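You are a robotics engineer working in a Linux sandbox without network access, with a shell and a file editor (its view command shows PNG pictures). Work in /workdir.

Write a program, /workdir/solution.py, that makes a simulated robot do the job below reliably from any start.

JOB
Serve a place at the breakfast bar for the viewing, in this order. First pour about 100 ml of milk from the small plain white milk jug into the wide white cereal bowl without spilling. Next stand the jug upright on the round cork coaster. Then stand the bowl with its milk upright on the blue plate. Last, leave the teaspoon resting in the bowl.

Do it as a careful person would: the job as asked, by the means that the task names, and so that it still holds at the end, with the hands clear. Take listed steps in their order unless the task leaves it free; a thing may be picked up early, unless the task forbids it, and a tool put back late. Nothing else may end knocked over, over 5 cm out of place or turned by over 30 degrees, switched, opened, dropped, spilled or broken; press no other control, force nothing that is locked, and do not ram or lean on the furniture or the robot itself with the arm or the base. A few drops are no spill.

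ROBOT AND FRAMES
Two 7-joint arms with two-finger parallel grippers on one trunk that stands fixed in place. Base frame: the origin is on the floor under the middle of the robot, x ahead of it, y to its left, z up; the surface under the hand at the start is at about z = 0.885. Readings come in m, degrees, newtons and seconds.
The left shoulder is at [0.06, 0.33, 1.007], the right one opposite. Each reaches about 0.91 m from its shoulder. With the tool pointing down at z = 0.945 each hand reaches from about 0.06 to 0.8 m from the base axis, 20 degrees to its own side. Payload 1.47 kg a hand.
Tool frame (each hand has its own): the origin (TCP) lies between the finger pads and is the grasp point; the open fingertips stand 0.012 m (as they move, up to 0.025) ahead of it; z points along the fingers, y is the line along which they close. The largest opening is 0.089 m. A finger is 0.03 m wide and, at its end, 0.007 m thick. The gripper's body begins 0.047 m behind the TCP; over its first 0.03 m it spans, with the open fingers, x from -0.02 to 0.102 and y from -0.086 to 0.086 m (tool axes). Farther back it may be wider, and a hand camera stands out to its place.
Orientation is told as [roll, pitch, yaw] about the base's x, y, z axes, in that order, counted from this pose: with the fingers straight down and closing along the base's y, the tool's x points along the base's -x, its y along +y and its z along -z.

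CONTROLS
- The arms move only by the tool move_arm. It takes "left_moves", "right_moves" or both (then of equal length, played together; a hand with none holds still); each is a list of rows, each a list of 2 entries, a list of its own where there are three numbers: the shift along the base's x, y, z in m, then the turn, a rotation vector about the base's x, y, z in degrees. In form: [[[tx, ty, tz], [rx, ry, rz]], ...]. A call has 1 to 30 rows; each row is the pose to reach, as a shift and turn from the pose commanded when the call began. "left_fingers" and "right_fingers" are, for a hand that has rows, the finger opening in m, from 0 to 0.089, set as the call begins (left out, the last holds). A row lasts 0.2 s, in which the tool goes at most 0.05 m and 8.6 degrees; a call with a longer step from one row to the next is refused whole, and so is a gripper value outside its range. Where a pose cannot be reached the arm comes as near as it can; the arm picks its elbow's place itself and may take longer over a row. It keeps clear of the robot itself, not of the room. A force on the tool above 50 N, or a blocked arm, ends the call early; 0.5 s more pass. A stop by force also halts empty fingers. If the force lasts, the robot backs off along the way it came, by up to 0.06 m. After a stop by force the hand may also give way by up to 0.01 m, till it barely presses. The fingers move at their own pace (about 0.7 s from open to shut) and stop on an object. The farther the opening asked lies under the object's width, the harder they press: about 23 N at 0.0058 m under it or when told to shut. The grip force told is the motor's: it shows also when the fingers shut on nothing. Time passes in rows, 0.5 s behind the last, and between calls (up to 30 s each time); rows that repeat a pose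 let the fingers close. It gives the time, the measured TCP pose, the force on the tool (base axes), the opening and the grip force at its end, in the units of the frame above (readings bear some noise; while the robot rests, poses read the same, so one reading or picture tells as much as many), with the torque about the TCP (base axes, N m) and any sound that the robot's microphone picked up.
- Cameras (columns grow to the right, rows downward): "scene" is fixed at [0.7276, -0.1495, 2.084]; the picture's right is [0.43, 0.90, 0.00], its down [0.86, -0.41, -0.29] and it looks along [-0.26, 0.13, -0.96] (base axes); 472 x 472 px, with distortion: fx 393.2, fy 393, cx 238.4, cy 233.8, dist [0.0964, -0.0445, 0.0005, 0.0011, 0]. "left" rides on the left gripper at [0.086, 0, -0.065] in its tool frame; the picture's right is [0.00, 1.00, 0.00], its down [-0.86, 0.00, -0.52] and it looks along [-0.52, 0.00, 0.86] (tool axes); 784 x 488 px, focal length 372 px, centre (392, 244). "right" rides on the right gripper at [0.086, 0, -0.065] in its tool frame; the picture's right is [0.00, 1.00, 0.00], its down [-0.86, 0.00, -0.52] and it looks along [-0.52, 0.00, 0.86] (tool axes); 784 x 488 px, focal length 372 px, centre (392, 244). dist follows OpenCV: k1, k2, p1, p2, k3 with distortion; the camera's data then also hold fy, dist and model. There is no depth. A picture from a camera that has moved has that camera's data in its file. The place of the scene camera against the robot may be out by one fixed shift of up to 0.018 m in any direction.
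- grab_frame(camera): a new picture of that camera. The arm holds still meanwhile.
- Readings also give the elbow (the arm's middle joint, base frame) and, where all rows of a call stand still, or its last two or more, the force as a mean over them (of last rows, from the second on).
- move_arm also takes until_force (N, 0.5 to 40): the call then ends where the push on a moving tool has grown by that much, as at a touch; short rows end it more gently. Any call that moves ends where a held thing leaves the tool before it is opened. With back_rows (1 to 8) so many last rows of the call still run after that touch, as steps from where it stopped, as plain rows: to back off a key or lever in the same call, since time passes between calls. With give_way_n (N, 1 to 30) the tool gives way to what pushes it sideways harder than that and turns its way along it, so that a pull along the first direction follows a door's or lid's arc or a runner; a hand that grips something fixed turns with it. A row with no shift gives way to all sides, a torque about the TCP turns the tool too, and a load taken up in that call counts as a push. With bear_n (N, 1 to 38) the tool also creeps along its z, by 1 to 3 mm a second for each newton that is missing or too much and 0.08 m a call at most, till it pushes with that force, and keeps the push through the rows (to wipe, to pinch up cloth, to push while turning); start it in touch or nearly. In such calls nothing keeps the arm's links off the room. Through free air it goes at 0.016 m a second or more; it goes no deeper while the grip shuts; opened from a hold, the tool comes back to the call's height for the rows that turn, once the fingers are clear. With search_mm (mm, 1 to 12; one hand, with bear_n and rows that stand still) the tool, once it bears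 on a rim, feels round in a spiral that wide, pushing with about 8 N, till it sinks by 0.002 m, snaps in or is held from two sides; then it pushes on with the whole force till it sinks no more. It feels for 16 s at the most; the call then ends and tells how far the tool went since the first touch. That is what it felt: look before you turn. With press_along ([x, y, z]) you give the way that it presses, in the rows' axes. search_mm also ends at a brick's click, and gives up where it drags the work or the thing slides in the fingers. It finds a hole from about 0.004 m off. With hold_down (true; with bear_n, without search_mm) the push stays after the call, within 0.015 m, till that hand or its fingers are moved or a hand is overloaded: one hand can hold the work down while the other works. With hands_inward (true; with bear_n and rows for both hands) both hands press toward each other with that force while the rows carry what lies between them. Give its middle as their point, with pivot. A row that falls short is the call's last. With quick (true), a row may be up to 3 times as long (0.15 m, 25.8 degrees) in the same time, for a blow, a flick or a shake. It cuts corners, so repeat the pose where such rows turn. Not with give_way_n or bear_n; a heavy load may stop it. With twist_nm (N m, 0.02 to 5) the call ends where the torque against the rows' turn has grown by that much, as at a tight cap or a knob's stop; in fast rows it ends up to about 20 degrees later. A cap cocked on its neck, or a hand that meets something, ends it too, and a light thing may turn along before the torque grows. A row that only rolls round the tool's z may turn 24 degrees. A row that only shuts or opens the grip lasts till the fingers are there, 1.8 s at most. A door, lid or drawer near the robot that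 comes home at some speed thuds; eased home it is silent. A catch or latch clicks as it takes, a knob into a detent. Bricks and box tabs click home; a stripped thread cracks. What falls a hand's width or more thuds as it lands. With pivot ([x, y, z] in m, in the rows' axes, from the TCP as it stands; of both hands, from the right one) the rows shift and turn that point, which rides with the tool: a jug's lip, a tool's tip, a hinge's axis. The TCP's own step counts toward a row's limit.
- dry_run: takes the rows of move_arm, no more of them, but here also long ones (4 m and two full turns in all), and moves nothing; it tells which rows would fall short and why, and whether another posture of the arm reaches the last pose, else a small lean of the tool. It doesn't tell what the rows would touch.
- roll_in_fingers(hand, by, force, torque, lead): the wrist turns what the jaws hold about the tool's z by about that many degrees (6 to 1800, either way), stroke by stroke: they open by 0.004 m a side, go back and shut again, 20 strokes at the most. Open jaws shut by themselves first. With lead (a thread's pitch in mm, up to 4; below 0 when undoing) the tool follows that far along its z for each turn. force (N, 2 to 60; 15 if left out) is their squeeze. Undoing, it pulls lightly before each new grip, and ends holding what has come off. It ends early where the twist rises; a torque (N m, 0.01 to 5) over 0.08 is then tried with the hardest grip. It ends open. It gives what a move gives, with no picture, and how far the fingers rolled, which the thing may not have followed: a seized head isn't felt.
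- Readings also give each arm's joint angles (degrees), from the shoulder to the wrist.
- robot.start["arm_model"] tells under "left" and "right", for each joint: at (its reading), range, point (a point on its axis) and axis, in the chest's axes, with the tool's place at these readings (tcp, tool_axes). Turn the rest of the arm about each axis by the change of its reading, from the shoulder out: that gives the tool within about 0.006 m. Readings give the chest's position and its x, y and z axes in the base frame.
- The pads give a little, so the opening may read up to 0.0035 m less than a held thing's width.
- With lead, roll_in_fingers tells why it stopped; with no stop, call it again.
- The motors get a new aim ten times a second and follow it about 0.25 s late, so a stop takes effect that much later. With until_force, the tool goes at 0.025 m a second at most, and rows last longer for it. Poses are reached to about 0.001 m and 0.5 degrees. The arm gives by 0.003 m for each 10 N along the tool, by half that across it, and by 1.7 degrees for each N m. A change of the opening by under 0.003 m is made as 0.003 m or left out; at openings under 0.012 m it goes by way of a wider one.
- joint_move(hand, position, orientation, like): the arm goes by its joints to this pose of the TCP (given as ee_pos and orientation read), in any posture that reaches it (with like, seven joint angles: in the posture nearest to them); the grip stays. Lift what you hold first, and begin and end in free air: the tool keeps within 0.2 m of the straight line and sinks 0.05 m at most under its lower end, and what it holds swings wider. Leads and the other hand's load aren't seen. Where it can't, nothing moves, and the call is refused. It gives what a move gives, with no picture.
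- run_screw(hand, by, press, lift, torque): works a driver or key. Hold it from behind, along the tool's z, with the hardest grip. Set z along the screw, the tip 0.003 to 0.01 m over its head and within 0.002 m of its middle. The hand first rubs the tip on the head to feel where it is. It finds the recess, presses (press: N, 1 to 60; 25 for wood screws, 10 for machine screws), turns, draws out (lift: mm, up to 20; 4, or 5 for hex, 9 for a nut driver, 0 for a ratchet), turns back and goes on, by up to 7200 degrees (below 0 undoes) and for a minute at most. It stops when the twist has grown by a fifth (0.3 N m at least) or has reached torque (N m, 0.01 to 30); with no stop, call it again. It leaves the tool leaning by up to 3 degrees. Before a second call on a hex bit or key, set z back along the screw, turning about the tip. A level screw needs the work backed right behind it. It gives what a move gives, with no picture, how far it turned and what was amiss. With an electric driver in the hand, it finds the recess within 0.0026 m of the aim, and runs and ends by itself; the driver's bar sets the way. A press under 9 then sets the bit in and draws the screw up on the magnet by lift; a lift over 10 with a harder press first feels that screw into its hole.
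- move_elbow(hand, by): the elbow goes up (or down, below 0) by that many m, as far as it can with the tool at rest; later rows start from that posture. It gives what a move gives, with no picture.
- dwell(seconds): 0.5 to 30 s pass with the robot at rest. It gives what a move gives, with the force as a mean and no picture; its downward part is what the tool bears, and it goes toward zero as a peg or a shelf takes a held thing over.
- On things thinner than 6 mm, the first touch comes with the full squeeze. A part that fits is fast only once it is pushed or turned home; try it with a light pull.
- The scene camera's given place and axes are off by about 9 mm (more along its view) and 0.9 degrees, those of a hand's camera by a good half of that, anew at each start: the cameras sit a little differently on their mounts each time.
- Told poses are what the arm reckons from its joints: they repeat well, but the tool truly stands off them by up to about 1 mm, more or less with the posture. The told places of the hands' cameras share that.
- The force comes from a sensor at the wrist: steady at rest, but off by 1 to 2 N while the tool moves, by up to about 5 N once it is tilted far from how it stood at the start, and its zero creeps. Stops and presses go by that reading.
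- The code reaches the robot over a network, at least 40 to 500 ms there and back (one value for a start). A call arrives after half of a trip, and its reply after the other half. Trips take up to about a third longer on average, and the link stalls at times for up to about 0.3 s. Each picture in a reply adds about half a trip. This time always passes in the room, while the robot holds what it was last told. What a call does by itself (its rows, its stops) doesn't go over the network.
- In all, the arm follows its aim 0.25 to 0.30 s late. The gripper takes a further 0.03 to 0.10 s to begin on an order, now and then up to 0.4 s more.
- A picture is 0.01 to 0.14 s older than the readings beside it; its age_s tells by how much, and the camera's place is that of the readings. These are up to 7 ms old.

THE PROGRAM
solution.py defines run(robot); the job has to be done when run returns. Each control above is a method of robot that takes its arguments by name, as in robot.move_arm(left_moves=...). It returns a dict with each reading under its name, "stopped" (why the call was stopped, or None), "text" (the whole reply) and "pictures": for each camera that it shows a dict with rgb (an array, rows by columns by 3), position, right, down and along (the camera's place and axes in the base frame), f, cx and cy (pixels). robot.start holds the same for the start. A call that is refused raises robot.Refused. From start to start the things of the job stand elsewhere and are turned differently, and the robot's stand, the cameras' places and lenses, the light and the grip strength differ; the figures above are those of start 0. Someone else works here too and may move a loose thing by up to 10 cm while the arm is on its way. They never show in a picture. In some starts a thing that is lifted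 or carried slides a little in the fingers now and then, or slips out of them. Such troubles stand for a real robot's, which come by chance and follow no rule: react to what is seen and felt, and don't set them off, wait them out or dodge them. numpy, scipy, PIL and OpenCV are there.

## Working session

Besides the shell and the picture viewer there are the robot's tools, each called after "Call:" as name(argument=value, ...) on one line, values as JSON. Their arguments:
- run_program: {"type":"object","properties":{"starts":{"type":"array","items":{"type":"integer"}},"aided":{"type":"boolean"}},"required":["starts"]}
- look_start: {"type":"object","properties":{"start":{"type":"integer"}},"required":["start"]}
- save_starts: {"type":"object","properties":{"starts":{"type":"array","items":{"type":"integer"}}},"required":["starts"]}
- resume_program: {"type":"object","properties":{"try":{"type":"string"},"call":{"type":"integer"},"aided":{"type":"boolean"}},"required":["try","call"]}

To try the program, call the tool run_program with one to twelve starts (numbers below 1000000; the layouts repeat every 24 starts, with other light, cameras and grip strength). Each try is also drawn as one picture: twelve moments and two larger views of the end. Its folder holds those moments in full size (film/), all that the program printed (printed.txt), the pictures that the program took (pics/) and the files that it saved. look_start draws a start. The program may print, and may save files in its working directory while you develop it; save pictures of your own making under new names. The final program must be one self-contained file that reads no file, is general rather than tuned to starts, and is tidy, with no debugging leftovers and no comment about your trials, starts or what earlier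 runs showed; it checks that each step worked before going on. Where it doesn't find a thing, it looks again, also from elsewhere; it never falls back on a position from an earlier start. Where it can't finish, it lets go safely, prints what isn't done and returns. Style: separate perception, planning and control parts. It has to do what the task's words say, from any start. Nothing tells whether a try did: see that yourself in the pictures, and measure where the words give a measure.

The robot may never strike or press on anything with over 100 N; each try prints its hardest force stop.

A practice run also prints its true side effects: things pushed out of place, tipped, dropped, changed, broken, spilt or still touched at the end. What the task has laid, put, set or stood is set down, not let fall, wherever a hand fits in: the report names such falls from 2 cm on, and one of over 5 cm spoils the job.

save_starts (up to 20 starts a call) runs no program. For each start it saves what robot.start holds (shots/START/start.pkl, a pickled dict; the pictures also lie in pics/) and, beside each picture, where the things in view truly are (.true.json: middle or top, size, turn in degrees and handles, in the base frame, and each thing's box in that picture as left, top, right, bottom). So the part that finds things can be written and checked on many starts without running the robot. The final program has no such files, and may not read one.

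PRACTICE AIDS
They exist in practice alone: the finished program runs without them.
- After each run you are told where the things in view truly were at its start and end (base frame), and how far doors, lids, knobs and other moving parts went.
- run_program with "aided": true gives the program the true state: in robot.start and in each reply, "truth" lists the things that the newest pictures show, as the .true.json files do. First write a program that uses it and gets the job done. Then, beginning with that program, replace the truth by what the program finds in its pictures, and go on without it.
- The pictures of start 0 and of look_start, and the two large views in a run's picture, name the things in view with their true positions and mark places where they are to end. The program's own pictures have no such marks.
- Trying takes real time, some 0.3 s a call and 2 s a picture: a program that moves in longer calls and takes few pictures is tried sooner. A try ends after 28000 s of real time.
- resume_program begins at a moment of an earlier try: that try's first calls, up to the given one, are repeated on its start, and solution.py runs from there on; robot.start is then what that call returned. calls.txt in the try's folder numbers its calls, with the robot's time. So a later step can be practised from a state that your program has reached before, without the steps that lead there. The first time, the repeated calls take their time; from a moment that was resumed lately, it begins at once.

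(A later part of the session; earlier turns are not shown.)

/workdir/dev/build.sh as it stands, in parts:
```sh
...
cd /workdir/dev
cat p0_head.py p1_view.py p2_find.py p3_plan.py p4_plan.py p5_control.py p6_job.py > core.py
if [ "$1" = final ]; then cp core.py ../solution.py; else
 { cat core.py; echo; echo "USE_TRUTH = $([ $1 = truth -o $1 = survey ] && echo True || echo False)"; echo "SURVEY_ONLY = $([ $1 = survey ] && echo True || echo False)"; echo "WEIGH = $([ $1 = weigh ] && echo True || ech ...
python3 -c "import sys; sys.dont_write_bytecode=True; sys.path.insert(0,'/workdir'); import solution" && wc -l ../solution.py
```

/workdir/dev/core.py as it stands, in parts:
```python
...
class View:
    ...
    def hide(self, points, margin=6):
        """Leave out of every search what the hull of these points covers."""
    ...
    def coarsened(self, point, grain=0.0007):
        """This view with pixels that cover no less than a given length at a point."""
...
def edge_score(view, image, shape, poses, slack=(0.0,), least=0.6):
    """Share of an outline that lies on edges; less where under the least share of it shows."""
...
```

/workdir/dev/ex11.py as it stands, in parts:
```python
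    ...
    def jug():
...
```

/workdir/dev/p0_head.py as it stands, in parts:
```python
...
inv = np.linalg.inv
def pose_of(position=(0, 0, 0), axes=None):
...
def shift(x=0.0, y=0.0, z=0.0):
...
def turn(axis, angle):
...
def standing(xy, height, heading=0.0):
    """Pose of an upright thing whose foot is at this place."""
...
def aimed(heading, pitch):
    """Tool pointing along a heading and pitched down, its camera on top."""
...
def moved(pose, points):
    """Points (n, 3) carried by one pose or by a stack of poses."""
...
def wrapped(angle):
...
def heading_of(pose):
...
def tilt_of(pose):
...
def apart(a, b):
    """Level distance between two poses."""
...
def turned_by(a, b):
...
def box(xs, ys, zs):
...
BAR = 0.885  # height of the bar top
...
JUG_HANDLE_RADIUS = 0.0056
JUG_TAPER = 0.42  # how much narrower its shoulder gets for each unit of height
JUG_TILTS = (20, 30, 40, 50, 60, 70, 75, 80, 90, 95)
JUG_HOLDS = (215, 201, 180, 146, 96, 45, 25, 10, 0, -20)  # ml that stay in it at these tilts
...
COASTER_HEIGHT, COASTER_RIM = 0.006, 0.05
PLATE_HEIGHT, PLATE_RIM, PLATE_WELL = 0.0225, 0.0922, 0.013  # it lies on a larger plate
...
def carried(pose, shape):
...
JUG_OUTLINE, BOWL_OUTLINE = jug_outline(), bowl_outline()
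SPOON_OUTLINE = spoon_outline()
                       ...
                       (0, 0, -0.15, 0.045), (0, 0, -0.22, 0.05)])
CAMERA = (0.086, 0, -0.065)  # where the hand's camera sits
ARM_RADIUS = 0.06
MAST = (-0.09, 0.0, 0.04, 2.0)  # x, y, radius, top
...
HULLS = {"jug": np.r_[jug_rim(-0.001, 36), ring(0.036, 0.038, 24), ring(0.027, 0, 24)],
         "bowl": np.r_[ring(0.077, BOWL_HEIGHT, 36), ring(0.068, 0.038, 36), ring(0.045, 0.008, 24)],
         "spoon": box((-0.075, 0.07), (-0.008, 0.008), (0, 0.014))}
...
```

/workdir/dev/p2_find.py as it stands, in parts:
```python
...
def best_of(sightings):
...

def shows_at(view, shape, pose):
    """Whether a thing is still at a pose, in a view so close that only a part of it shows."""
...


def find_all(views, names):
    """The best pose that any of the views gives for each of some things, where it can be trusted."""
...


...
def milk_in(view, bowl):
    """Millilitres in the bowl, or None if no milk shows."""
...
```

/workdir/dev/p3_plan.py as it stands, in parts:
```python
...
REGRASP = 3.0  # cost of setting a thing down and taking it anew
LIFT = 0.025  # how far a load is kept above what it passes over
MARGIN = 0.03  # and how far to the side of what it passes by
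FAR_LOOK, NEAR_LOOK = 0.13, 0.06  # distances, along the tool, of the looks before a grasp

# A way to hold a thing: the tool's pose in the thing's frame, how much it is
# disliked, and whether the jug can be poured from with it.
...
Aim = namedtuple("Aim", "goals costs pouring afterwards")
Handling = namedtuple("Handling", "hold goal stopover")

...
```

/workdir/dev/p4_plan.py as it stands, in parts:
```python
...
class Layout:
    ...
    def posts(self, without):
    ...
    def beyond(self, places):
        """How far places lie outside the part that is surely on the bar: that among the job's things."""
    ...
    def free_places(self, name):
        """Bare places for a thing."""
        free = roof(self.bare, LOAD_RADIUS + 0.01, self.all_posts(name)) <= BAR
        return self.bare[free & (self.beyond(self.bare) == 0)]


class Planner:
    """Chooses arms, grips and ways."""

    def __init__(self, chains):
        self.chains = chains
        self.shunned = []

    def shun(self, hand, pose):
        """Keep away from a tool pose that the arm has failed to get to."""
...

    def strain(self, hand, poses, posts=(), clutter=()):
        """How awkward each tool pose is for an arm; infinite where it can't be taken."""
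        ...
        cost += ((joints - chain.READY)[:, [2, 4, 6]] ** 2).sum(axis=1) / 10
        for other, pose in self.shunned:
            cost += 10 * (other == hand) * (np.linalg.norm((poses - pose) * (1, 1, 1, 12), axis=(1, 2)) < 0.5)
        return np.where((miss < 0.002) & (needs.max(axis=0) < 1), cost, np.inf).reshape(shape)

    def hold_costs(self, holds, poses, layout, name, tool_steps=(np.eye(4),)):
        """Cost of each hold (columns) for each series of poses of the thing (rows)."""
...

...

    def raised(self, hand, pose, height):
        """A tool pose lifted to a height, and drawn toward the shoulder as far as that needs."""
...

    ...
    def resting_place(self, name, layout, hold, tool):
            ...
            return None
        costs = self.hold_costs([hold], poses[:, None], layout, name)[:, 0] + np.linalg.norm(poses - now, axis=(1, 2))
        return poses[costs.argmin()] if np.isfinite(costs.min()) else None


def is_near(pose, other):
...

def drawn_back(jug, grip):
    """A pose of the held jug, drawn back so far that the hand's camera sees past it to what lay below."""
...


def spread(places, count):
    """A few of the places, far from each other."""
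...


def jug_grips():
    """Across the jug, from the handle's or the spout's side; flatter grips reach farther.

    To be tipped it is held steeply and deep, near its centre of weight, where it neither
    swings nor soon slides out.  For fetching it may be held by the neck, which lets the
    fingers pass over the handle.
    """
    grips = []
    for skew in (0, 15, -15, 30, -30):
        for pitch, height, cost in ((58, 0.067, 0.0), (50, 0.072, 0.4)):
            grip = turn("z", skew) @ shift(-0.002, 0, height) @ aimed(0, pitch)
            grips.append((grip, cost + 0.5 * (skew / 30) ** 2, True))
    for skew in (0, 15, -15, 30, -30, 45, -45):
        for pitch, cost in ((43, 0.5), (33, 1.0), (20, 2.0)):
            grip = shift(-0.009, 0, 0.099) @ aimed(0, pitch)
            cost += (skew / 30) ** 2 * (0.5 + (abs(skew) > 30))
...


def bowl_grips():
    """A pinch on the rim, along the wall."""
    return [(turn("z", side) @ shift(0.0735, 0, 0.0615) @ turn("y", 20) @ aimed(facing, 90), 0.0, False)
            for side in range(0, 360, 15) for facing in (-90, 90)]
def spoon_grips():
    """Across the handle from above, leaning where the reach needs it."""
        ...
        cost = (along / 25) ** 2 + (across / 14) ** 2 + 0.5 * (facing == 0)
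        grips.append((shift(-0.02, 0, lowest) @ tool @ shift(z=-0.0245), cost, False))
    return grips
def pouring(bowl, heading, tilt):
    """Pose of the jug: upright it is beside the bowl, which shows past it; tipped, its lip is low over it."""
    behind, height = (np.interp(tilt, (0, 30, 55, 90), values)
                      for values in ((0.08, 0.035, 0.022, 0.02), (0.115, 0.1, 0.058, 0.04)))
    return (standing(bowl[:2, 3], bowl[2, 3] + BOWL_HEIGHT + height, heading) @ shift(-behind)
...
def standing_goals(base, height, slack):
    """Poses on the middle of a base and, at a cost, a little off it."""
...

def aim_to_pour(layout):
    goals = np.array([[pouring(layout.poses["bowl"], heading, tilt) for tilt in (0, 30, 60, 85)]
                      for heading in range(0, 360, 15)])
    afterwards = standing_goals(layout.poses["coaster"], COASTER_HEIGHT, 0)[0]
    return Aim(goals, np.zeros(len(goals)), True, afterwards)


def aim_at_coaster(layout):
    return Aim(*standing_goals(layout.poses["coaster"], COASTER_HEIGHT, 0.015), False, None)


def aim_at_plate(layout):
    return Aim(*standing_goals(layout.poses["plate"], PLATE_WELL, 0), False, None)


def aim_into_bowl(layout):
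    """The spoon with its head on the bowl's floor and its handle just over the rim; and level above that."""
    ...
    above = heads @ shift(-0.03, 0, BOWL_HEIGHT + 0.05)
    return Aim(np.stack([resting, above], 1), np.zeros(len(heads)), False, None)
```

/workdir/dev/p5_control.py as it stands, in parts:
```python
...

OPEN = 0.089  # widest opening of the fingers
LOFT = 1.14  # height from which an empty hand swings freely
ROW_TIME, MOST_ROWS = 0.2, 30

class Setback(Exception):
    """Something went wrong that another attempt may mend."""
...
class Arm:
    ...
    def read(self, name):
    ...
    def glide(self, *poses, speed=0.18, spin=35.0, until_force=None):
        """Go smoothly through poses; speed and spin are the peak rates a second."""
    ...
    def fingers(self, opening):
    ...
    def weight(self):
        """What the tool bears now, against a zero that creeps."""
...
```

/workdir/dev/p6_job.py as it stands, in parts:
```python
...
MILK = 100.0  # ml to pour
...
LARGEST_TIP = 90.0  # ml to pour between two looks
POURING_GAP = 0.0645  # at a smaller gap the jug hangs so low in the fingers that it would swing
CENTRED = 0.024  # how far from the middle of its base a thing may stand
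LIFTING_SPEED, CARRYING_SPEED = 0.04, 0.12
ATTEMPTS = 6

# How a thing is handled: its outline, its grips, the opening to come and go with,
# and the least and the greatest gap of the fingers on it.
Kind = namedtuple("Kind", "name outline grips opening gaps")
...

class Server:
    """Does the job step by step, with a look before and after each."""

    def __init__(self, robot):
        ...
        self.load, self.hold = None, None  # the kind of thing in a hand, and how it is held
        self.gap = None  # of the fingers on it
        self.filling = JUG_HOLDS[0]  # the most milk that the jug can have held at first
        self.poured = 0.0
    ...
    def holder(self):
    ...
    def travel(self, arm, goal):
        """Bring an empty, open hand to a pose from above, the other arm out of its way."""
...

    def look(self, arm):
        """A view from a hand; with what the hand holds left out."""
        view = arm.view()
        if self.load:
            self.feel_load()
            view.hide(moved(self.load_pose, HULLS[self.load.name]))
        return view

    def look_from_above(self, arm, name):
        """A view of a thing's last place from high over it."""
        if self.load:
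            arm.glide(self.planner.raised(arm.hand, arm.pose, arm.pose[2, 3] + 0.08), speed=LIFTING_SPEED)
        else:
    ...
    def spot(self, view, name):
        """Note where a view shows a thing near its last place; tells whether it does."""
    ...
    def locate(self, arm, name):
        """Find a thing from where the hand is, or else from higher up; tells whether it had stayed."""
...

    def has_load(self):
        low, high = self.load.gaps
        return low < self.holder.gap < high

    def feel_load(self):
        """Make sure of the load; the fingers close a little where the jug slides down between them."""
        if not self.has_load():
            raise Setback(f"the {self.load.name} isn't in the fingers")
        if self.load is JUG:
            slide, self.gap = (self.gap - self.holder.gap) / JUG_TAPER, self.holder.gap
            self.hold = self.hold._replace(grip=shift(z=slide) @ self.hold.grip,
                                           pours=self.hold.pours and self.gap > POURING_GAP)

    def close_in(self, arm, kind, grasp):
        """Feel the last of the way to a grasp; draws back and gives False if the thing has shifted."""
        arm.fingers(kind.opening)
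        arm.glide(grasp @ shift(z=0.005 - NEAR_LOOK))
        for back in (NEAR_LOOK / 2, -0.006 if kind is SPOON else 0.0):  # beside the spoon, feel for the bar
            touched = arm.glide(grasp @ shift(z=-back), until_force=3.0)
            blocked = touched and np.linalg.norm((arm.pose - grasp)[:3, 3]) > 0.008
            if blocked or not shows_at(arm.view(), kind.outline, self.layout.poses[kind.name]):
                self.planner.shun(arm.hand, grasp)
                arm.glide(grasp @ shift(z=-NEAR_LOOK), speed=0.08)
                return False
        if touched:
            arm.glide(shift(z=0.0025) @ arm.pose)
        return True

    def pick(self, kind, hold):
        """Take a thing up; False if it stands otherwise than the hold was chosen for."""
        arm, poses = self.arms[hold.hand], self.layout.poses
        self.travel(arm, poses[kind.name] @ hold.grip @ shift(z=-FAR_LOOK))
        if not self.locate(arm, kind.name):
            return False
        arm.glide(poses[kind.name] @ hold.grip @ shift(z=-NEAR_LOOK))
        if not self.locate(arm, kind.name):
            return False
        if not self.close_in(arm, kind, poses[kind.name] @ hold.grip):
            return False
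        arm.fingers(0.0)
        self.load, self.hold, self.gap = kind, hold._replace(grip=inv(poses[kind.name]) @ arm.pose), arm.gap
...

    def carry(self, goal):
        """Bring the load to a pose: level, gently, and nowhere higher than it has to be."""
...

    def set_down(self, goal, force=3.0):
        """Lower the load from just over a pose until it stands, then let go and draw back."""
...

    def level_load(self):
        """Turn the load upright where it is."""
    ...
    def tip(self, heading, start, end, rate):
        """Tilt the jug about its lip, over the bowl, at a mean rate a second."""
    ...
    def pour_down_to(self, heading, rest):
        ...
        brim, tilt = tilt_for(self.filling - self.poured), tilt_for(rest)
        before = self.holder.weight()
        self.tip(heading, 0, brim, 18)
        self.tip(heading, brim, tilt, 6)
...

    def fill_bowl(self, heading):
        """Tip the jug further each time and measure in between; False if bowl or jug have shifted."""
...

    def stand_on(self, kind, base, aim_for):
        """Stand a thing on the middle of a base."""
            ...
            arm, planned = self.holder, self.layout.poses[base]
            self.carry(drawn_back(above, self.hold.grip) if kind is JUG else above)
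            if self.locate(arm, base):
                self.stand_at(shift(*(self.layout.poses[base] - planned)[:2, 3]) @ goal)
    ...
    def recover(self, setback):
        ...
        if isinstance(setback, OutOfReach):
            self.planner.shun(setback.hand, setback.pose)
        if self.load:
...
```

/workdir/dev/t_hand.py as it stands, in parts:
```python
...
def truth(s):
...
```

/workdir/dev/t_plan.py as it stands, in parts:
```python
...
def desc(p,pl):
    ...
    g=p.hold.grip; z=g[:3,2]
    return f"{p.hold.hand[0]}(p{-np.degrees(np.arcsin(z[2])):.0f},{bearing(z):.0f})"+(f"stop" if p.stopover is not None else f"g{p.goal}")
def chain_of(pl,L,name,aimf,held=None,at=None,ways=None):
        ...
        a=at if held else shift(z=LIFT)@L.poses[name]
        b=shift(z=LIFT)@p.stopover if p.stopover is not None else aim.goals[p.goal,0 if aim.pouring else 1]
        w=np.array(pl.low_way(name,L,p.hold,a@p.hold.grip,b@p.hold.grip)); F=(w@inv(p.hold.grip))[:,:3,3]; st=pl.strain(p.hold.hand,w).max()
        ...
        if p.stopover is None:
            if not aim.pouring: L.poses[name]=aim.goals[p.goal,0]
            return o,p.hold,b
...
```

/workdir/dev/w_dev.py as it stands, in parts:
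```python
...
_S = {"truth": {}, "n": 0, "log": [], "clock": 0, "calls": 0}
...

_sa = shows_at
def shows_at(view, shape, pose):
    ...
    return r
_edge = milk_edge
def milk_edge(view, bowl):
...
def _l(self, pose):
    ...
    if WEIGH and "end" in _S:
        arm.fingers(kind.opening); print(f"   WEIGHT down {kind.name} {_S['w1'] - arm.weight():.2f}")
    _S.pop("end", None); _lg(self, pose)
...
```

```bash
cd /workdir/dev; python3 - <<'EOF'
def sub(f,*pairs):
    p=open(f).read()
    for a,b in zip(pairs[::2],pairs[1::2]):
        if isinstance(a,tuple):
            i=p.index(a[0]); j=p.index(a[1],i); p=p[:i]+b+p[j:]
        else:
            assert a in p,(f,a); p=p.replace(a,b)
    open(f,'w').write(p)
sub('p0_head.py',
"JUG_TAPER = 0.42  # how much narrower its shoulder gets for each unit of height\n","",
"CAMERA = (0.086, 0, -0.065)  # where the hand's camera sits\n","OPEN = 0.089  # widest opening of the fingers\nCAMERA, SIGHT = (0.086, 0, -0.065), (-0.44, 0, 0.9)  # its place, and a line from there past the fingers\n")
sub('p5_control.py',"OPEN = 0.089  # widest opening of the fingers\n","")
sub('p2_find.py',
("def shows_at(","def find_all("),'''def find_close_up(view, shape, pose):
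    """A thing's pose, in a view so close that only a part of it shows; None if it has shifted."""
    near = view.coarsened(moved(pose, shape.points).mean(axis=0), 0.001)
    fit = fit_outline(near, 0.4 * near.light, shape, pose, [0.003, 0.003, 0, 0, 0, 3], (4, 2.5, 1.5), 0.25)
    return fit.pose if fit.score > 0.42 else None


def find_held_jug(view, last, tool):
    """The pose of the jug in the fingers, where it may have swung, sagged or slid; or None."""
    near = view.coarsened(moved(last, JUG_OUTLINE.points).mean(axis=0), 0.001)
    dim, pinch = 0.4 * near.light, pose_of(tool[:3, 3], last[:3, :3])
    swings = np.array([tool @ turn("y", angle) @ inv(tool) for angle in range(-24, 25, 4)])
    sags = np.array([pinch @ shift(0, y, z) @ turn("y", angle) @ inv(pinch)
                     for angle, y, z in box(range(-15, 19, 3), (-0.004, 0, 0.004), (0, -0.004, -0.008))])
    poses = (swings[:, None] @ sags @ last).reshape(-1, 4, 4)
    scores = edge_score(near, dim, JUG_OUTLINE, poses, (-1, 1), 0.45)
    starts = [last, *poses[np.argsort(-scores)[:4]]]
    best = best_of(fit_outline(near, dim, carried(inv(pinch) @ last, JUG_OUTLINE), start @ inv(last) @ pinch,
                               [0.002, 0.003, 0.003, 4, 4, 3], (3, 2, 1.5), 0.45) for start in starts)
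    return best.pose @ inv(pinch) @ last if best.score > 0.55 else None


''')
sub('p3_plan.py',
"LIFT = 0.025  #","LIFT = 0.02  #",
("# A way to hold a thing:","Handling = "),'''VIEW_HEIGHT = BAR + 0.26  # of the camera on the hand that holds the jug

# A manner of holding: the opening to come and go with, and the least and the
# greatest gap of the fingers on the thing.
Style = namedtuple("Style", "opening gaps")
BY_HANDLE, BY_NECK = Style(0.03, (0.008, 0.022)), Style(OPEN, (0.052, 0.07))
BY_RIM, BY_STEM = Style(0.04, (0.003, 0.022)), Style(0.03, (0.002, 0.014))
# A way to hold a thing: the tool's pose in the thing's frame, and how much it is disliked.
Hold = namedtuple("Hold", "hand style grip cost")
# What a thing is taken for: series of poses to choose one from, what each costs, the
# style that they need, a point to look at first, and an aim to go on to in the same hold.
Aim = namedtuple("Aim", "goals costs style target afterwards", defaults=(None, None))
''')
sub('p4_plan.py',
('    def shun(self','    def strain('),'''    def shun(self, hand, pose, cost):
        """Make a tool pose dearer that the arm has failed to get to."""
        self.shunned.append((hand, pose, cost))

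''',
('        for other, pose in self.shunned:','        return np.where((miss'),'''        for other, pose, extra in self.shunned:
            cost += extra * (other == hand) * (np.linalg.norm((poses - pose) * (1, 1, 1, 12), axis=(1, 2)) < 0.5)
''',
('    def hold_costs(','    def raised('),'''    def hold_costs(self, holds, tools, layout, name):
        """Cost of each hold (columns) for each series of tool poses that it gives (rows)."""
        return np.transpose([self.strain(hold.hand, tools(hold.grip), layout.posts(name), layout.clutter).max(axis=1)
                             for hold in holds])

    def aim_costs(self, holds, aim, layout, name):
        """Cost of each hold (columns) for each goal of an aim (rows)."""
        def tools(grip):
            poses = aim.goals @ grip
            return poses if aim.target is None else np.hstack([poses, viewing(poses[:, :1], aim.target)])

        suited = [hold.style is aim.style for hold in holds]
        costs = np.full((len(aim.goals), len(holds)), np.inf)
        costs[:, suited] = self.hold_costs(itertools.compress(holds, suited), tools, layout, name)
        if aim.afterwards:
            costs += np.minimum(self.aim_costs(holds, aim.afterwards, layout, name).min(axis=0), 2 * REGRASP)
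        return costs + aim.costs[:, None]

    def handling(self, kind, layout, aim, held=None):
        """The hold to take a thing with, and either its goal or where to set it down for a new hold."""
        pose = layout.poses[kind.name]
        holds = [Hold(hand, *grip) for hand in self.chains for grip in kind.grips]
        extra = np.array([hold.cost for hold in holds] + [np.inf] * bool(held))
        if held:
            holds, first = holds + [held], np.r_[np.full(len(holds), np.inf), 0]
        else:
            first = extra + self.hold_costs(holds, lambda grip: approach(pose[None], grip), layout, kind.name)[0]
        goal_costs = self.aim_costs(holds, aim, layout, kind.name)
        direct = goal_costs.min(axis=0)
        best = (first + direct).argmin()
        plan, cost = Handling(holds[best], goal_costs[:, best].argmin(), None), (first + direct)[best]
        if cost > first.min() + direct.min() + REGRASP:
            stops = layout.stopovers(kind.name)
            effort = np.array([6 * apart(stop, pose) + turned_by(stop, pose) / 120 for stop in stops])
            stop_costs = self.hold_costs(holds, lambda grip: approach(stops, grip), layout, kind.name)
            to_go = direct
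            for _ in range(2):
                via = stop_costs + (effort + (stop_costs + extra + to_go).min(axis=1))[:, None] + REGRASP
                to_go = np.minimum(direct, via.min(axis=0))
            stop, best = np.unravel_index((first + via).argmin(), via.shape)
            if first[best] + via[stop, best] < cost:
                plan, cost = Handling(holds[best], None, stops[stop]), first[best] + via[stop, best]
        return plan if np.isfinite(cost) else None

''',
'''        return self.bare[free & (self.beyond(self.bare) == 0)]
''','''        return self.bare[free & (self.beyond(self.bare) == 0)]

    def stopovers(self, name):
        """Poses in which to stand a thing for a new hold: where it is, near that, and farther off."""
        here, places = self.poses[name][:2, 3], self.free_places(name)
        places = [here, *spread(places[np.linalg.norm(places - here, axis=1) < 0.2], 4), *spread(places, 5)]
        return np.array([standing(place, BAR, heading) for place in places for heading in range(0, 360, 15)])
''',
('        costs = self.hold_costs([hold], poses[:, None]','        return poses[costs'),'''        costs = self.hold_costs([hold], lambda grip: approach(poses, grip), layout, name)[:, 0]
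        costs += np.linalg.norm(poses - now, axis=(1, 2))
''',
('def drawn_back(','def spread('),'''def approach(poses, grip):
    """For each pose of a thing, the tool's poses at the first look and at the grasp."""
    return np.stack([poses @ grip @ shift(z=-FAR_LOOK), poses @ grip], 1)


def viewing(tools, point):
    """Tool poses, shifted to where the hand's camera sees a point past the fingers and the jug."""
    sight, shifted = tools[..., :3, :3] @ SIGHT, tools.copy()
    camera = point + sight * (VIEW_HEIGHT - point[2]) / sight[..., 2:]
    shifted[..., :3, 3] = camera - tools[..., :3, :3] @ CAMERA
    return shifted


''',
('def jug_grips(','def bowl_grips('),'''def jug_grips():
    """From the side, one finger through the handle, on which the jug stays if the grip gives.

    Where no arm reaches that, the jug is first turned or fetched by its neck.
    """
    grips = [(BY_HANDLE, shift(-0.0665, 0, 0.062) @ aimed(side, pitch) @ shift(z=-0.004), cost)
             for side in (90, -90) for pitch, cost in ((18, 0.0), (24, 0.3), (12, 0.6))]
    for side, skew in box((0, 180), (0, 20, -20, 40, -40), [0])[:, :2]:
        for pitch, cost in ((43, 0.5), (33, 1.0), (20, 2.0)):
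            grip = turn("z", side + skew) @ shift(-0.009, 0, 0.099) @ aimed(0, pitch)
            grips.append((BY_NECK, grip, cost + (skew / 30) ** 2))
    return grips


''',
'''    return [(turn("z", side) @ shift(0.0735, 0, 0.0615) @ turn("y", 20) @ aimed(facing, 90), 0.0, False)''',
'''    return [(BY_RIM, turn("z", side) @ shift(0.0735, 0, 0.0615) @ turn("y", 20) @ aimed(facing, 90), 0.0)''',
"grips.append((shift(-0.02, 0, lowest) @ tool @ shift(z=-0.0245), cost, False))","grips.append((BY_STEM, shift(-0.02, 0, lowest) @ tool @ shift(z=-0.0245), cost))",
'''"""Pose of the jug: upright it is beside the bowl, which shows past it; tipped, its lip is low over it."""''','''"""Pose of the jug at a tilt, its lip as low over the bowl as its belly lets it be."""''',
"((0.08, 0.035, 0.022, 0.02), (0.115, 0.1, 0.058, 0.04))","((0.05, 0.035, 0.022, 0.02), (0.125, 0.1, 0.058, 0.04))",
('def aim_to_pour(','def aim_into_bowl('),'''def aim_to_pour(layout):
    bowl = layout.poses["bowl"]
    goals = np.array([[pouring(bowl, heading, tilt) for tilt in (0, 30, 60, 90)] for heading in range(0, 360, 15)])
    return Aim(goals, np.zeros(len(goals)), BY_HANDLE, bowl[:3, 3] + (0, 0, 0.03), aim_at_coaster(layout))


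def aim_at_coaster(layout):
    coaster = layout.poses["coaster"]
    return Aim(*standing_goals(coaster, COASTER_HEIGHT, 0.012), BY_HANDLE, coaster[:3, 3])


def aim_at_plate(layout):
    return Aim(*standing_goals(layout.poses["plate"], PLATE_WELL, 0), BY_RIM)


''',
"np.zeros(len(heads)), False, None)","np.zeros(len(heads)), BY_STEM)")
sub('p6_job.py',
"POURING_GAP = 0.0645  # at a smaller gap the jug hangs so low in the fingers that it would swing\n","",
("# How a thing is handled:","\n\nclass Server"),'''Kind = namedtuple("Kind", "name outline grips")
JUG = Kind("jug", JUG_OUTLINE, jug_grips())
BOWL = Kind("bowl", BOWL_OUTLINE, bowl_grips())
SPOON = Kind("spoon", SPOON_OUTLINE, spoon_grips())
''',
"        self.gap = None  # of the fingers on it\n","        self.entry = None  # the grip with which the fingers came to it\n",
('    def look(self, arm):','    def look_from_above'),'''    def look(self, arm):
        """A view from a hand, with what it holds left out; notes how the jug sits in the fingers."""
        view = arm.view()
        if self.load is JUG:
            pose = find_held_jug(view, self.load_pose, arm.pose)
            if pose is not None:
                self.hold = self.hold._replace(grip=inv(pose) @ arm.pose)
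        if self.load:
            view.hide(moved(self.load_pose, HULLS[self.load.name]))
        return view

''',
('    def has_load(self):','    def carry(self'),'''    def has_load(self):
        return self.holder.gap > self.hold.style.gaps[0]

    def feel_load(self):
        if not self.has_load():
            raise Setback(f"the {self.load.name} isn't in the fingers")

    def close_in(self, arm, kind, hold):
        """Feel the last of the way to a grasp; draws back and gives False if the thing has shifted."""
        pose = self.layout.poses[kind.name]
        grasp = pose @ hold.grip
        arm.fingers(hold.style.opening)
        arm.glide(grasp @ shift(z=0.005 - NEAR_LOOK))
        for back in (NEAR_LOOK / 2, -0.006 if kind is SPOON else 0.0):  # beside the spoon, feel for the bar
            touched = arm.glide(grasp @ shift(z=-back), until_force=3.0)
            blocked = touched and np.linalg.norm((arm.pose - grasp)[:3, 3]) > 0.008
            if blocked or find_close_up(arm.view(), kind.outline, pose) is None:
                self.planner.shun(arm.hand, grasp, 2)
                arm.glide(shift(z=-0.004) @ grasp @ shift(z=-NEAR_LOOK), speed=LIFTING_SPEED)
                return False
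        if touched:
            arm.glide(shift(z=0.0025) @ arm.pose)
        return True

    def pick(self, kind, hold):
        """Take a thing up; False if it stands otherwise than the hold was chosen for."""
        arm, poses = self.arms[hold.hand], self.layout.poses
        self.travel(arm, poses[kind.name] @ hold.grip @ shift(z=-FAR_LOOK))
        if not self.locate(arm, kind.name):
            return False
        arm.glide(poses[kind.name] @ hold.grip @ shift(z=-NEAR_LOOK))
        if not (self.locate(arm, kind.name) and self.close_in(arm, kind, hold)):
            return False
        grip = inv(poses[kind.name]) @ arm.pose
        arm.fingers(0.0)
        self.load, self.hold, self.entry = kind, hold._replace(grip=grip), hold.grip
        if not hold.style.gaps[0] < arm.gap < hold.style.gaps[1]:
            self.let_go(poses[kind.name])
            return False
        arm.glide(shift(z=LIFT) @ arm.pose, speed=LIFTING_SPEED)
        self.feel_load()
        return True

    def take(self, kind, aim_for):
        """Get a thing into a hand that can do what it is wanted for; gives the poses for that."""
        for _ in range(2 * ATTEMPTS):
            aim = aim_for(self.layout)
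            handling = self.planner.handling(kind, self.layout, aim, self.hold)
            if handling is None:
                raise Setback(f"no way to handle the {kind.name}")
            if self.load or self.pick(kind, handling.hold):
                if handling.stopover is None:
                    return aim.goals[handling.goal]
                self.stand_at(handling.stopover)
        raise Setback(f"can't get hold of the {kind.name}")

''',
('    def set_down(self','    def level_load'),'''    def carry_to_view(self, goal, name, height=0.0):
        """Bring the jug, turned as it will be at a goal, to where the hand's camera sees a thing."""
        point = self.layout.poses[name][:3, 3] + (0, 0, height)
        self.carry(viewing(goal @ self.hold.grip, point) @ inv(self.hold.grip))

    def set_down(self, goal, force=3.0):
        """Lower the load from just over a pose until it stands, then let go and draw back."""
        arm = self.holder
        end = goal @ self.hold.grip
        for _ in range(4):  # a touch that comes early has to be felt twice
            before = arm.pose
            if not arm.glide(shift(z=-0.015) @ end, until_force=force):
                arm.glide(shift(z=LIFT) @ end)
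                raise Setback(f"nothing bears the {self.load.name}")
            if min(arm.pose[2, 3] - end[2, 3], before[2, 3] - arm.pose[2, 3]) < 0.004:
                break
        if self.hold.style is BY_HANDLE:
            goal = self.unhook(goal)
        self.let_go(goal)

    def stand_at(self, pose):
        self.carry(shift(z=LIFT) @ pose)
        if self.load is JUG:
            self.look(self.holder)
            self.carry(shift(z=LIFT) @ pose)
        self.set_down(pose)

    def unhook(self, pose):
        """Draw the finger out of the standing jug's handle; gives the jug's pose."""
        arm = self.holder
        arm.fingers(BY_HANDLE.opening)
        for lower in (0.003, 0.005, 0.001):
            arm.glide(pose @ self.entry, speed=LIFTING_SPEED)
            seen = find_close_up(arm.view(), JUG_OUTLINE, pose)
            pose = pose if seen is None else seen
            arm.glide(pose @ self.entry, speed=LIFTING_SPEED)
            arm.glide(shift(z=-lower) @ pose @ self.entry @ shift(z=-0.03), speed=LIFTING_SPEED)
            if find_close_up(arm.view(), JUG_OUTLINE, pose) is not None:
                break
        return pose

    def let_go(self, pose):
        """Open the fingers and draw back from the load, which is taken to lie at a pose."""
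        arm = self.holder
        arm.fingers(self.hold.style.opening)
        self.layout.poses[self.load.name] = pose
        self.load = self.hold = None
        arm.glide(arm.pose @ shift(z=-NEAR_LOOK), speed=0.1)
        arm.fingers(OPEN)
        arm.glide(self.planner.raised(arm.hand, arm.pose @ shift(z=-0.03), arm.pose[2, 3] + 0.06))

''',
('        before = self.holder.weight()','        self.tip(heading, 0, brim'),'''        self.carry(pouring(self.layout.poses["bowl"], heading, 0))
        before = self.holder.weight()
''',
('    def fill_bowl(','    def stand_on('),'''    def fill_bowl(self, start):
        """Tip the jug further each time and measure in between; False if the bowl has shifted."""
        rest = min(self.filling + 25, JUG_HOLDS[0]) - self.poured  # each grip holds the jug a little otherwise
        while True:
            self.carry_to_view(start, "bowl", 0.03)
            last, view = self.layout.poses["bowl"], self.look(self.holder)
            if not self.spot(view, "bowl"):
                self.locate(self.holder, "bowl")
                return False
            self.poured = milk_in(view, self.layout.poses["bowl"]) or self.poured
            if self.poured > MILK - (15 if rest <= JUG_HOLDS[-1] else 7):
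                return True
            if not is_near(self.layout.poses["bowl"], last):
                return False
            if rest <= JUG_HOLDS[-1]:
                raise Setback(f"the jug gives no more than {self.poured:.0f} ml")
            self.filling = rest + self.poured
            rest -= min(MILK - self.poured, LARGEST_TIP)
            self.poured += max(self.pour_down_to(heading_of(start), rest), 0)

    def pour(self):
        if not any(self.fill_bowl(self.take(JUG, aim_to_pour)[0]) for _ in range(ATTEMPTS)):
            raise Setback(f"the bowl holds {self.poured:.0f} ml")

''',
"            self.carry(drawn_back(above, self.hold.grip) if kind is JUG else above)\n","""            if kind is JUG:
                self.carry_to_view(above, base)
            else:
                self.carry(above)
""",
"self.planner.shun(setback.hand, setback.pose)","self.planner.shun(setback.hand, setback.pose, 10)")
sub('w_dev.py',
("_sa = shows_at","_edge = milk_edge"),'''def _scored(f0, *a):
    global fit_outline
    g0 = fit_outline; box_ = []
    def f(*a): box_.append(g0(*a)); return box_[-1]
    fit_outline = f
    r = f0(*a); fit_outline = g0
    return r, max(b.score for b in box_)
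_sa = find_close_up
def find_close_up(view, shape, pose):
    name = {id(JUG_OUTLINE): "jug", id(BOWL_OUTLINE): "bowl", id(SPOON_OUTLINE): "spoon"}[id(shape)]
    r, sc = _scored(_sa, view, shape, pose); t = view.truth.get(_NAMES[name]); T = _true_pose(name, t) if t else None
    _rec("close", view, name, pose, out=(r, sc))
    print(f"   [{_S['calls']}] pic{view.n} close {name} {sc:.2f}", f"d{apart(r,pose)*1000:.1f}" if r is not None else "MISS",
          f"true-exp {((inv(pose)@T)[:3,3]*1000).round(1)} {wrapped(heading_of(T)-heading_of(pose)):.0f} tilt {t['tilt']}" if t else "")
    if sc < 0.55: _NOTES.append(f"close-{name}@{view.n}:{sc:.2f}")
    if USE_TRUTH and t: return T if apart(T, pose) < 0.006 else None
    return r
_fh = find_held_jug
def find_held_jug(view, last, tool):
    r, sc = _scored(_fh, view, last, tool); t = view.truth.get("milk jug")
    _rec("held", view, last, tool, out=(r, sc))
    d = Rotation.from_matrix((inv(last) @ r)[:3, :3]).as_rotvec(degrees=True) if r is not None else None
    print(f"   [{_S['calls']}] pic{view.n} in hand s{sc:.2f}", "MISS" if r is None else f"turn {d.round(0)} tilt {tilt_of(r):.0f}", f"true {t['tilt']}" if t else "")
    if r is None or np.linalg.norm(d) > 4: _NOTES.append(f"held@{view.n}:" + (f"miss{sc:.2f}" if r is None else f"turn{np.linalg.norm(d):.0f}"))
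    return None if USE_TRUTH else r
''',
"arm.fingers(kind.opening);","arm.fingers(self.hold.style.opening);")
sub('t_plan.py',
"b=shift(z=LIFT)@p.stopover if p.stopover is not None else aim.goals[p.goal,0 if aim.pouring else 1]",
"b=shift(z=LIFT)@p.stopover if p.stopover is not None else aim.goals[p.goal,1] if aim.target is None else viewing(aim.goals[p.goal,0]@p.hold.grip,aim.target)@inv(p.hold.grip)",
"if not aim.pouring: L","if not aim.afterwards: L",
'''(f"stop" if''','''(f"stop({p.stopover[0,3]:.2f},{p.stopover[1,3]:.2f},{heading_of(p.stopover):.0f})" if''')
EOF
./build.sh truth; python3 t_plan.py a.png $(seq 0 11) > /tmp/a.txt & python3 t_plan.py b.png $(seq 12 23) > /tmp/b.txt; wait; cat /tmp/a.txt /tmp/b.txt
```

```text
1807 ../solution.py
0 POUR r(p18,-90)g1[0.28 high0.05 s0.8]  |CO r(p18,-90)g5[0.35 high0.11 s0.7]  |BOWL r(p70,-60)g3[0.45 high0.00 s0.0]  |SP l(p90,180)g10[0.48 high0.20 s0.1]  7s
1 POUR r(p18,90)g0[0.59 high0.06 s0.9]  |CO r(p18,90)g15[0.78 high0.09 s1.5]  |BOWL r(p70,75)g3[0.46 high0.00 s0.0]  |SP l(p90,180)g14[0.49 high0.19 s1.8]  8s
2 POUR r(p18,90)g0[0.67 high0.07 s1.7]  |CO r(p18,90)g21[0.25 high0.08 s0.7]  |BOWL r(p70,-60)g3[0.38 high0.00 s0.0]  |SP l(p90,180)g9[0.42 high0.22 s0.3]  12s
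3 POUR r(p18,90)g0[0.53 high0.06 s1.5]  |CO r(p18,90)g16[0.45 high0.19 s1.4]  |BOWL r(p70,75)g2[0.31 high0.00 s0.0]  |SP l(p90,180)g9[0.55 high0.23 s0.4]  11s
4 POUR r(p33,160)stop(0.78,-0.24,-135)[0.14 high0.00 s0.6] r(p18,90)g3[0.34 high0.06 s1.4]  |CO r(p18,90)g14[0.22 high0.16 sinf]  |BOWL l(p70,-105)g1[0.39 high0.00 s0.0]  |SP l(p75,180)g11[0.37 high0.20 s0.0]  19s
5 POUR l(p24,90)g15[0.61 high0.06 s0.8]  |CO l(p24,90)g17[0.48 high0.10 s1.3]  |BOWL r(p70,-45)g2[0.31 high0.00 s0.0]  |SP l(p90,180)g9[0.49 high0.20 s0.2]  7s
6 POUR l(p33,160)stop(0.76,0.10,120)[0.14 high0.00 s2.2] r(p24,-90)g10[0.88 high0.07 s1.1]  |CO r(p24,-90)g7[0.77 high0.05 s1.3]  |BOWL r(p70,-45)g1[0.40 high0.00 s0.0]  |SP l(p90,180)g10[0.56 high0.21 s0.5]  13s
7 POUR r(p18,-90)g13[0.78 high0.09 s1.4]  |CO r(p18,-90)g11[0.53 high0.10 s1.1]  |BOWL l(p70,-120)g3[0.46 high0.00 s0.0]  |SP l(p75,0)g23[0.37 high0.20 s0.0]  8s
8 POUR l(p24,90)g17[0.64 high0.05 s0.8]  |CO l(p24,90)g16[0.41 high0.08 s0.8]  |BOWL r(p70,75)g3[0.33 high0.00 s0.0]  |SP l(p76,90)g9[0.57 high0.21 s0.3]  8s
9 POUR r(p24,90)g0[0.86 high0.05 s0.9]  |CO r(p24,90)g19[0.51 high0.08 s1.3]  |BOWL r(p70,45)g4[0.43 high0.00 s0.0]  |SP l(p90,180)g9[0.39 high0.23 s0.0]  8s
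10 POUR r(p18,-90)g23[0.43 high0.06 s1.5]  |CO r(p18,-90)g8[0.27 high0.10 s1.2]  |BOWL r(p70,75)g2[0.44 high0.00 s0.0]  |SP l(p90,180)g9[0.32 high0.21 s0.2]  8s
11 POUR r(p43,180)stop(0.80,-0.23,-120)[0.00 high0.00 s0.3] r(p18,90)g23[0.76 high0.07 s1.6]  |CO r(p18,90)g14[0.82 high0.12 s1.1]  |BOWL r(p70,45)g3[0.37 high0.00 s0.0]  |SP l(p90,180)g8[0.56 high0.23 s0.2]  17s
12 POUR r(p24,-90)g11[0.56 high0.04 s1.4]  |CO r(p24,-90)g5[0.40 high0.10 s0.7]  |BOWL r(p70,-30)g0[0.33 high0.00 s0.0]  |SP l(p75,0)g20[0.35 high0.18 s0.1]  11s
13 POUR r(p24,90)g1[0.46 high0.05 s0.7]  |CO r(p24,90)g22[0.28 high0.08 s0.7]  |BOWL r(p70,75)g3[0.36 high0.00 s0.0]  |SP l(p90,180)g9[0.44 high0.20 s0.0]  12s
14 POUR l(p43,0)stop(0.82,0.06,-15)[0.03 high0.00 s0.2] r(p18,90)g20[0.80 high0.05 s1.0]  |CO r(p18,90)g19[0.48 high0.37 s0.7]  |BOWL r(p70,60)g3[0.51 high0.00 s0.0]  |SP l(p90,180)g9[0.54 high0.21 s0.1]  18s
15 POUR l(p24,90)g11[0.30 high0.05 s0.8]  |CO l(p24,90)g19[0.46 high0.08 s1.4]  |BOWL l(p70,15)g4[0.45 high0.00 s0.0]  |SP l(p90,180)g7[0.49 high0.23 s0.4]  6s
16 POUR l(p43,180)stop(0.79,0.10,120)[0.00 high0.00 s0.2] r(p24,-90)g11[0.82 high0.06 s0.9]  |CO r(p24,-90)g7[0.55 high0.09 s1.3]  |BOWL r(p70,-45)g2[0.38 high0.00 s0.0]  |SP l(p75,0)g22[0.32 high0.18 s0.1]  13s
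17 POUR r(p18,90)g4[0.48 high0.06 s0.8]  |CO r(p18,90)g19[0.27 high0.10 s1.5]  |BOWL l(p70,-120)g2[0.30 high0.00 s0.0]  |SP l(p75,0)g10[0.33 high0.21 s0.0]  8s
18 POUR l(p33,-20)stop(0.82,-0.04,-15)[0.06 high0.00 s0.6] r(p24,90)g0[0.55 high0.06 s0.7]  |CO r(p24,90)g19[0.55 high0.21 s1.0]  |BOWL r(p70,-60)g3[0.44 high0.00 s0.0]  |SP l(p90,180)g10[0.56 high0.21 s0.5]  13s
19 POUR r(p24,-90)g21[0.51 high0.07 s1.6]  |CO r(p24,-90)g10[0.33 high0.09 s1.6]  |BOWL r(p70,-120)g7[0.45 high0.00 s0.0]  |SP l(p90,180)g9[0.52 high0.23 s0.4]  7s
20 POUR r(p33,180)stop(0.76,-0.02,-105)[0.12 high0.00 s1.0] r(p18,90)g0[0.68 high0.05 s1.4]  |CO r(p18,90)g14[0.72 high0.08 s1.6]  |BOWL r(p70,60)g3[0.40 high0.00 s0.0]  |SP l(p90,180)g9[0.43 high0.29 s0.0]  13s
21 POUR r(p24,90)g23[0.88 high0.05 s1.4]  |CO r(p24,90)g14[0.71 high0.06 s1.4]  |BOWL r(p70,-105)g6[0.45 high0.00 s0.0]  |SP l(p90,180)g9[0.52 high0.22 s0.0]  10s
22 POUR r(p43,160)stop(0.80,-0.08,-105)[0.04 high0.00 s0.2] r(p18,90)g23[0.71 high0.09 s1.3]  |CO r(p18,90)g19[0.45 high0.15 s1.2]  |BOWL r(p70,45)g4[0.44 high0.00 s0.0]  |SP l(p90,180)g10[0.44 high0.22 s0.2]  11s
23 POUR r(p18,-90)g12[0.68 high0.06 s1.1]  |CO r(p18,-90)g9[0.51 high0.09 s1.0]  |BOWL l(p70,-120)g2[0.44 high0.00 s0.0]  |SP l(p70,-136)g10[0.40 high0.19 s0.1]  6s
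```

```bash
cd /workdir/dev; ls -la; cat build.sh; wc -l p*.py w_dev.py
```

```text
total 352
drwxr-xr-x 4 agent agent  4096 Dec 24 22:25 .
drwxr-xr-x 7 agent agent  4096 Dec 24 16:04 ..
-rwxr-xr-x 1 agent agent   672 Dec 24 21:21 build.sh
-rw-r--r-- 1 agent agent 75617 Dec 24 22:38 core.py
-rw-r--r-- 1 agent agent  3226 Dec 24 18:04 ds.py
-rw-r--r-- 1 agent agent  1752 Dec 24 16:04 ex1.py
-rw-r--r-- 1 agent agent  1613 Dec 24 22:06 ex10.py
-rw-r--r-- 1 agent agent  1164 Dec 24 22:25 ex11.py
-rw-r--r-- 1 agent agent  2345 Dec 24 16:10 ex2.py
-rw-r--r-- 1 agent agent  1647 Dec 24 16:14 ex3.py
-rw-r--r-- 1 agent agent  2859 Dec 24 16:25 ex4.py
-rw-r--r-- 1 agent agent  1591 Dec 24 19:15 ex5.py
-rw-r--r-- 1 agent agent  1411 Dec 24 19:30 ex6.py
-rw-r--r-- 1 agent agent  1503 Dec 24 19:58 ex7.py
-rw-r--r-- 1 agent agent   448 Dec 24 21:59 ex8.py
-rw-r--r-- 1 agent agent  1805 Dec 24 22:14 ex9.py
-rw-r--r-- 1 agent agent  2377 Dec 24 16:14 exlib.py
-rw-r--r-- 1 agent agent  1837 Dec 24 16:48 fingerfit.py
-rw-r--r-- 1 agent agent  1999 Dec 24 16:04 kin.py
-rw-r--r-- 1 agent agent    92 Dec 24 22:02 mk.sh
-rw-r--r-- 1 agent agent  1629 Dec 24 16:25 model9.py
-rw-r--r-- 1 agent agent   542 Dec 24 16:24 mos.py
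drwxr-xr-x 2 agent agent  4096 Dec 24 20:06 old
drwxr-xr-x 2 agent agent  4096 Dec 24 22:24 old2
-rw-r--r-- 1 agent agent  8803 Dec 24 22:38 p0_head.py
-rw-r--r-- 1 agent agent 10559 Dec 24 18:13 p1_view.py
-rw-r--r-- 1 agent agent 12518 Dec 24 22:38 p2_find.py
-rw-r--r-- 1 agent agent  7212 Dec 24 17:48 p2_old.py.txt
-rw-r--r-- 1 agent agent  5876 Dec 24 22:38 p3_plan.py
-rw-r--r-- 1 agent agent 15300 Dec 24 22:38 p4_plan.py
-rw-r--r-- 1 agent agent  5024 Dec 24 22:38 p5_control.py
-rw-r--r-- 1 agent agent 17537 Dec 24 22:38 p6_job.py
-rw-r--r-- 1 agent agent  1379 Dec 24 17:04 t_chain.py
-rw-r--r-- 1 agent agent   604 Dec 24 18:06 t_false.py
-rw-r--r-- 1 agent agent  2570 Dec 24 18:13 t_find.py
-rw-r--r-- 1 agent agent  1242 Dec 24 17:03 t_grips.py
-rw-r--r-- 1 agent agent  1422 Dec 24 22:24 t_h.py
-rw-r--r-- 1 agent agent  1467 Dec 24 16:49 t_hand.py
-rw-r--r-- 1 agent agent  1004 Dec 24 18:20 t_map.py
-rw-r--r-- 1 agent agent  1049 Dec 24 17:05 t_milk0.py
-rw-r--r-- 1 agent agent  2038 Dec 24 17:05 t_milk1.py
-rw-r--r-- 1 agent agent  2739 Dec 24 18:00 t_model.py
-rw-r--r-- 1 agent agent   798 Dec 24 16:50 t_pl.py
-rw-r--r-- 1 agent agent  2991 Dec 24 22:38 t_plan.py
-rw-r--r-- 1 agent agent   628 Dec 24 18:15 t_refit.py
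-rw-r--r-- 1 agent agent   957 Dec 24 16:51 t_scene.py
-rw-r--r-- 1 agent agent   861 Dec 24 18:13 t_show.py
-rw-r--r-- 1 agent agent  2771 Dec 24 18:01 t_sp.py
-rw-r--r-- 1 agent agent  1205 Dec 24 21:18 t_stay.py
-rw-r--r-- 1 agent agent  1319 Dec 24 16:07 util.py
-rw-r--r-- 1 agent agent  9720 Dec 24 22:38 w_dev.py
#!/bin/bash
# build.sh truth|survey|dev|weigh|final
cd /workdir/dev
cat p0_head.py p1_view.py p2_find.py p3_plan.py p4_plan.py p5_control.py p6_job.py > core.py
if [ "$1" = final ]; then cp core.py ../solution.py; else
 { cat core.py; echo; echo "USE_TRUTH = $([ $1 = truth -o $1 = survey ] && echo True || echo False)"; echo "SURVEY_ONLY = $([ $1 = survey ] && echo True || echo False)"; echo "WEIGH = $([ $1 = weigh ] && echo True || echo False)"; echo "DUMP = $([ $1 = dump ] && echo True || echo False)"; cat w_dev.py; } > ../solution.py; fi
python3 -c "import sys; sys.dont_write_bytecode=True; sys.path.insert(0,'/workdir'); import solution" && wc -l ../solution.py
  221 p0_head.py
  212 p1_view.py
  232 p2_find.py
  108 p3_plan.py
  295 p4_plan.py
  123 p5_control.py
  407 p6_job.py
  204 w_dev.py
 1802 total
```

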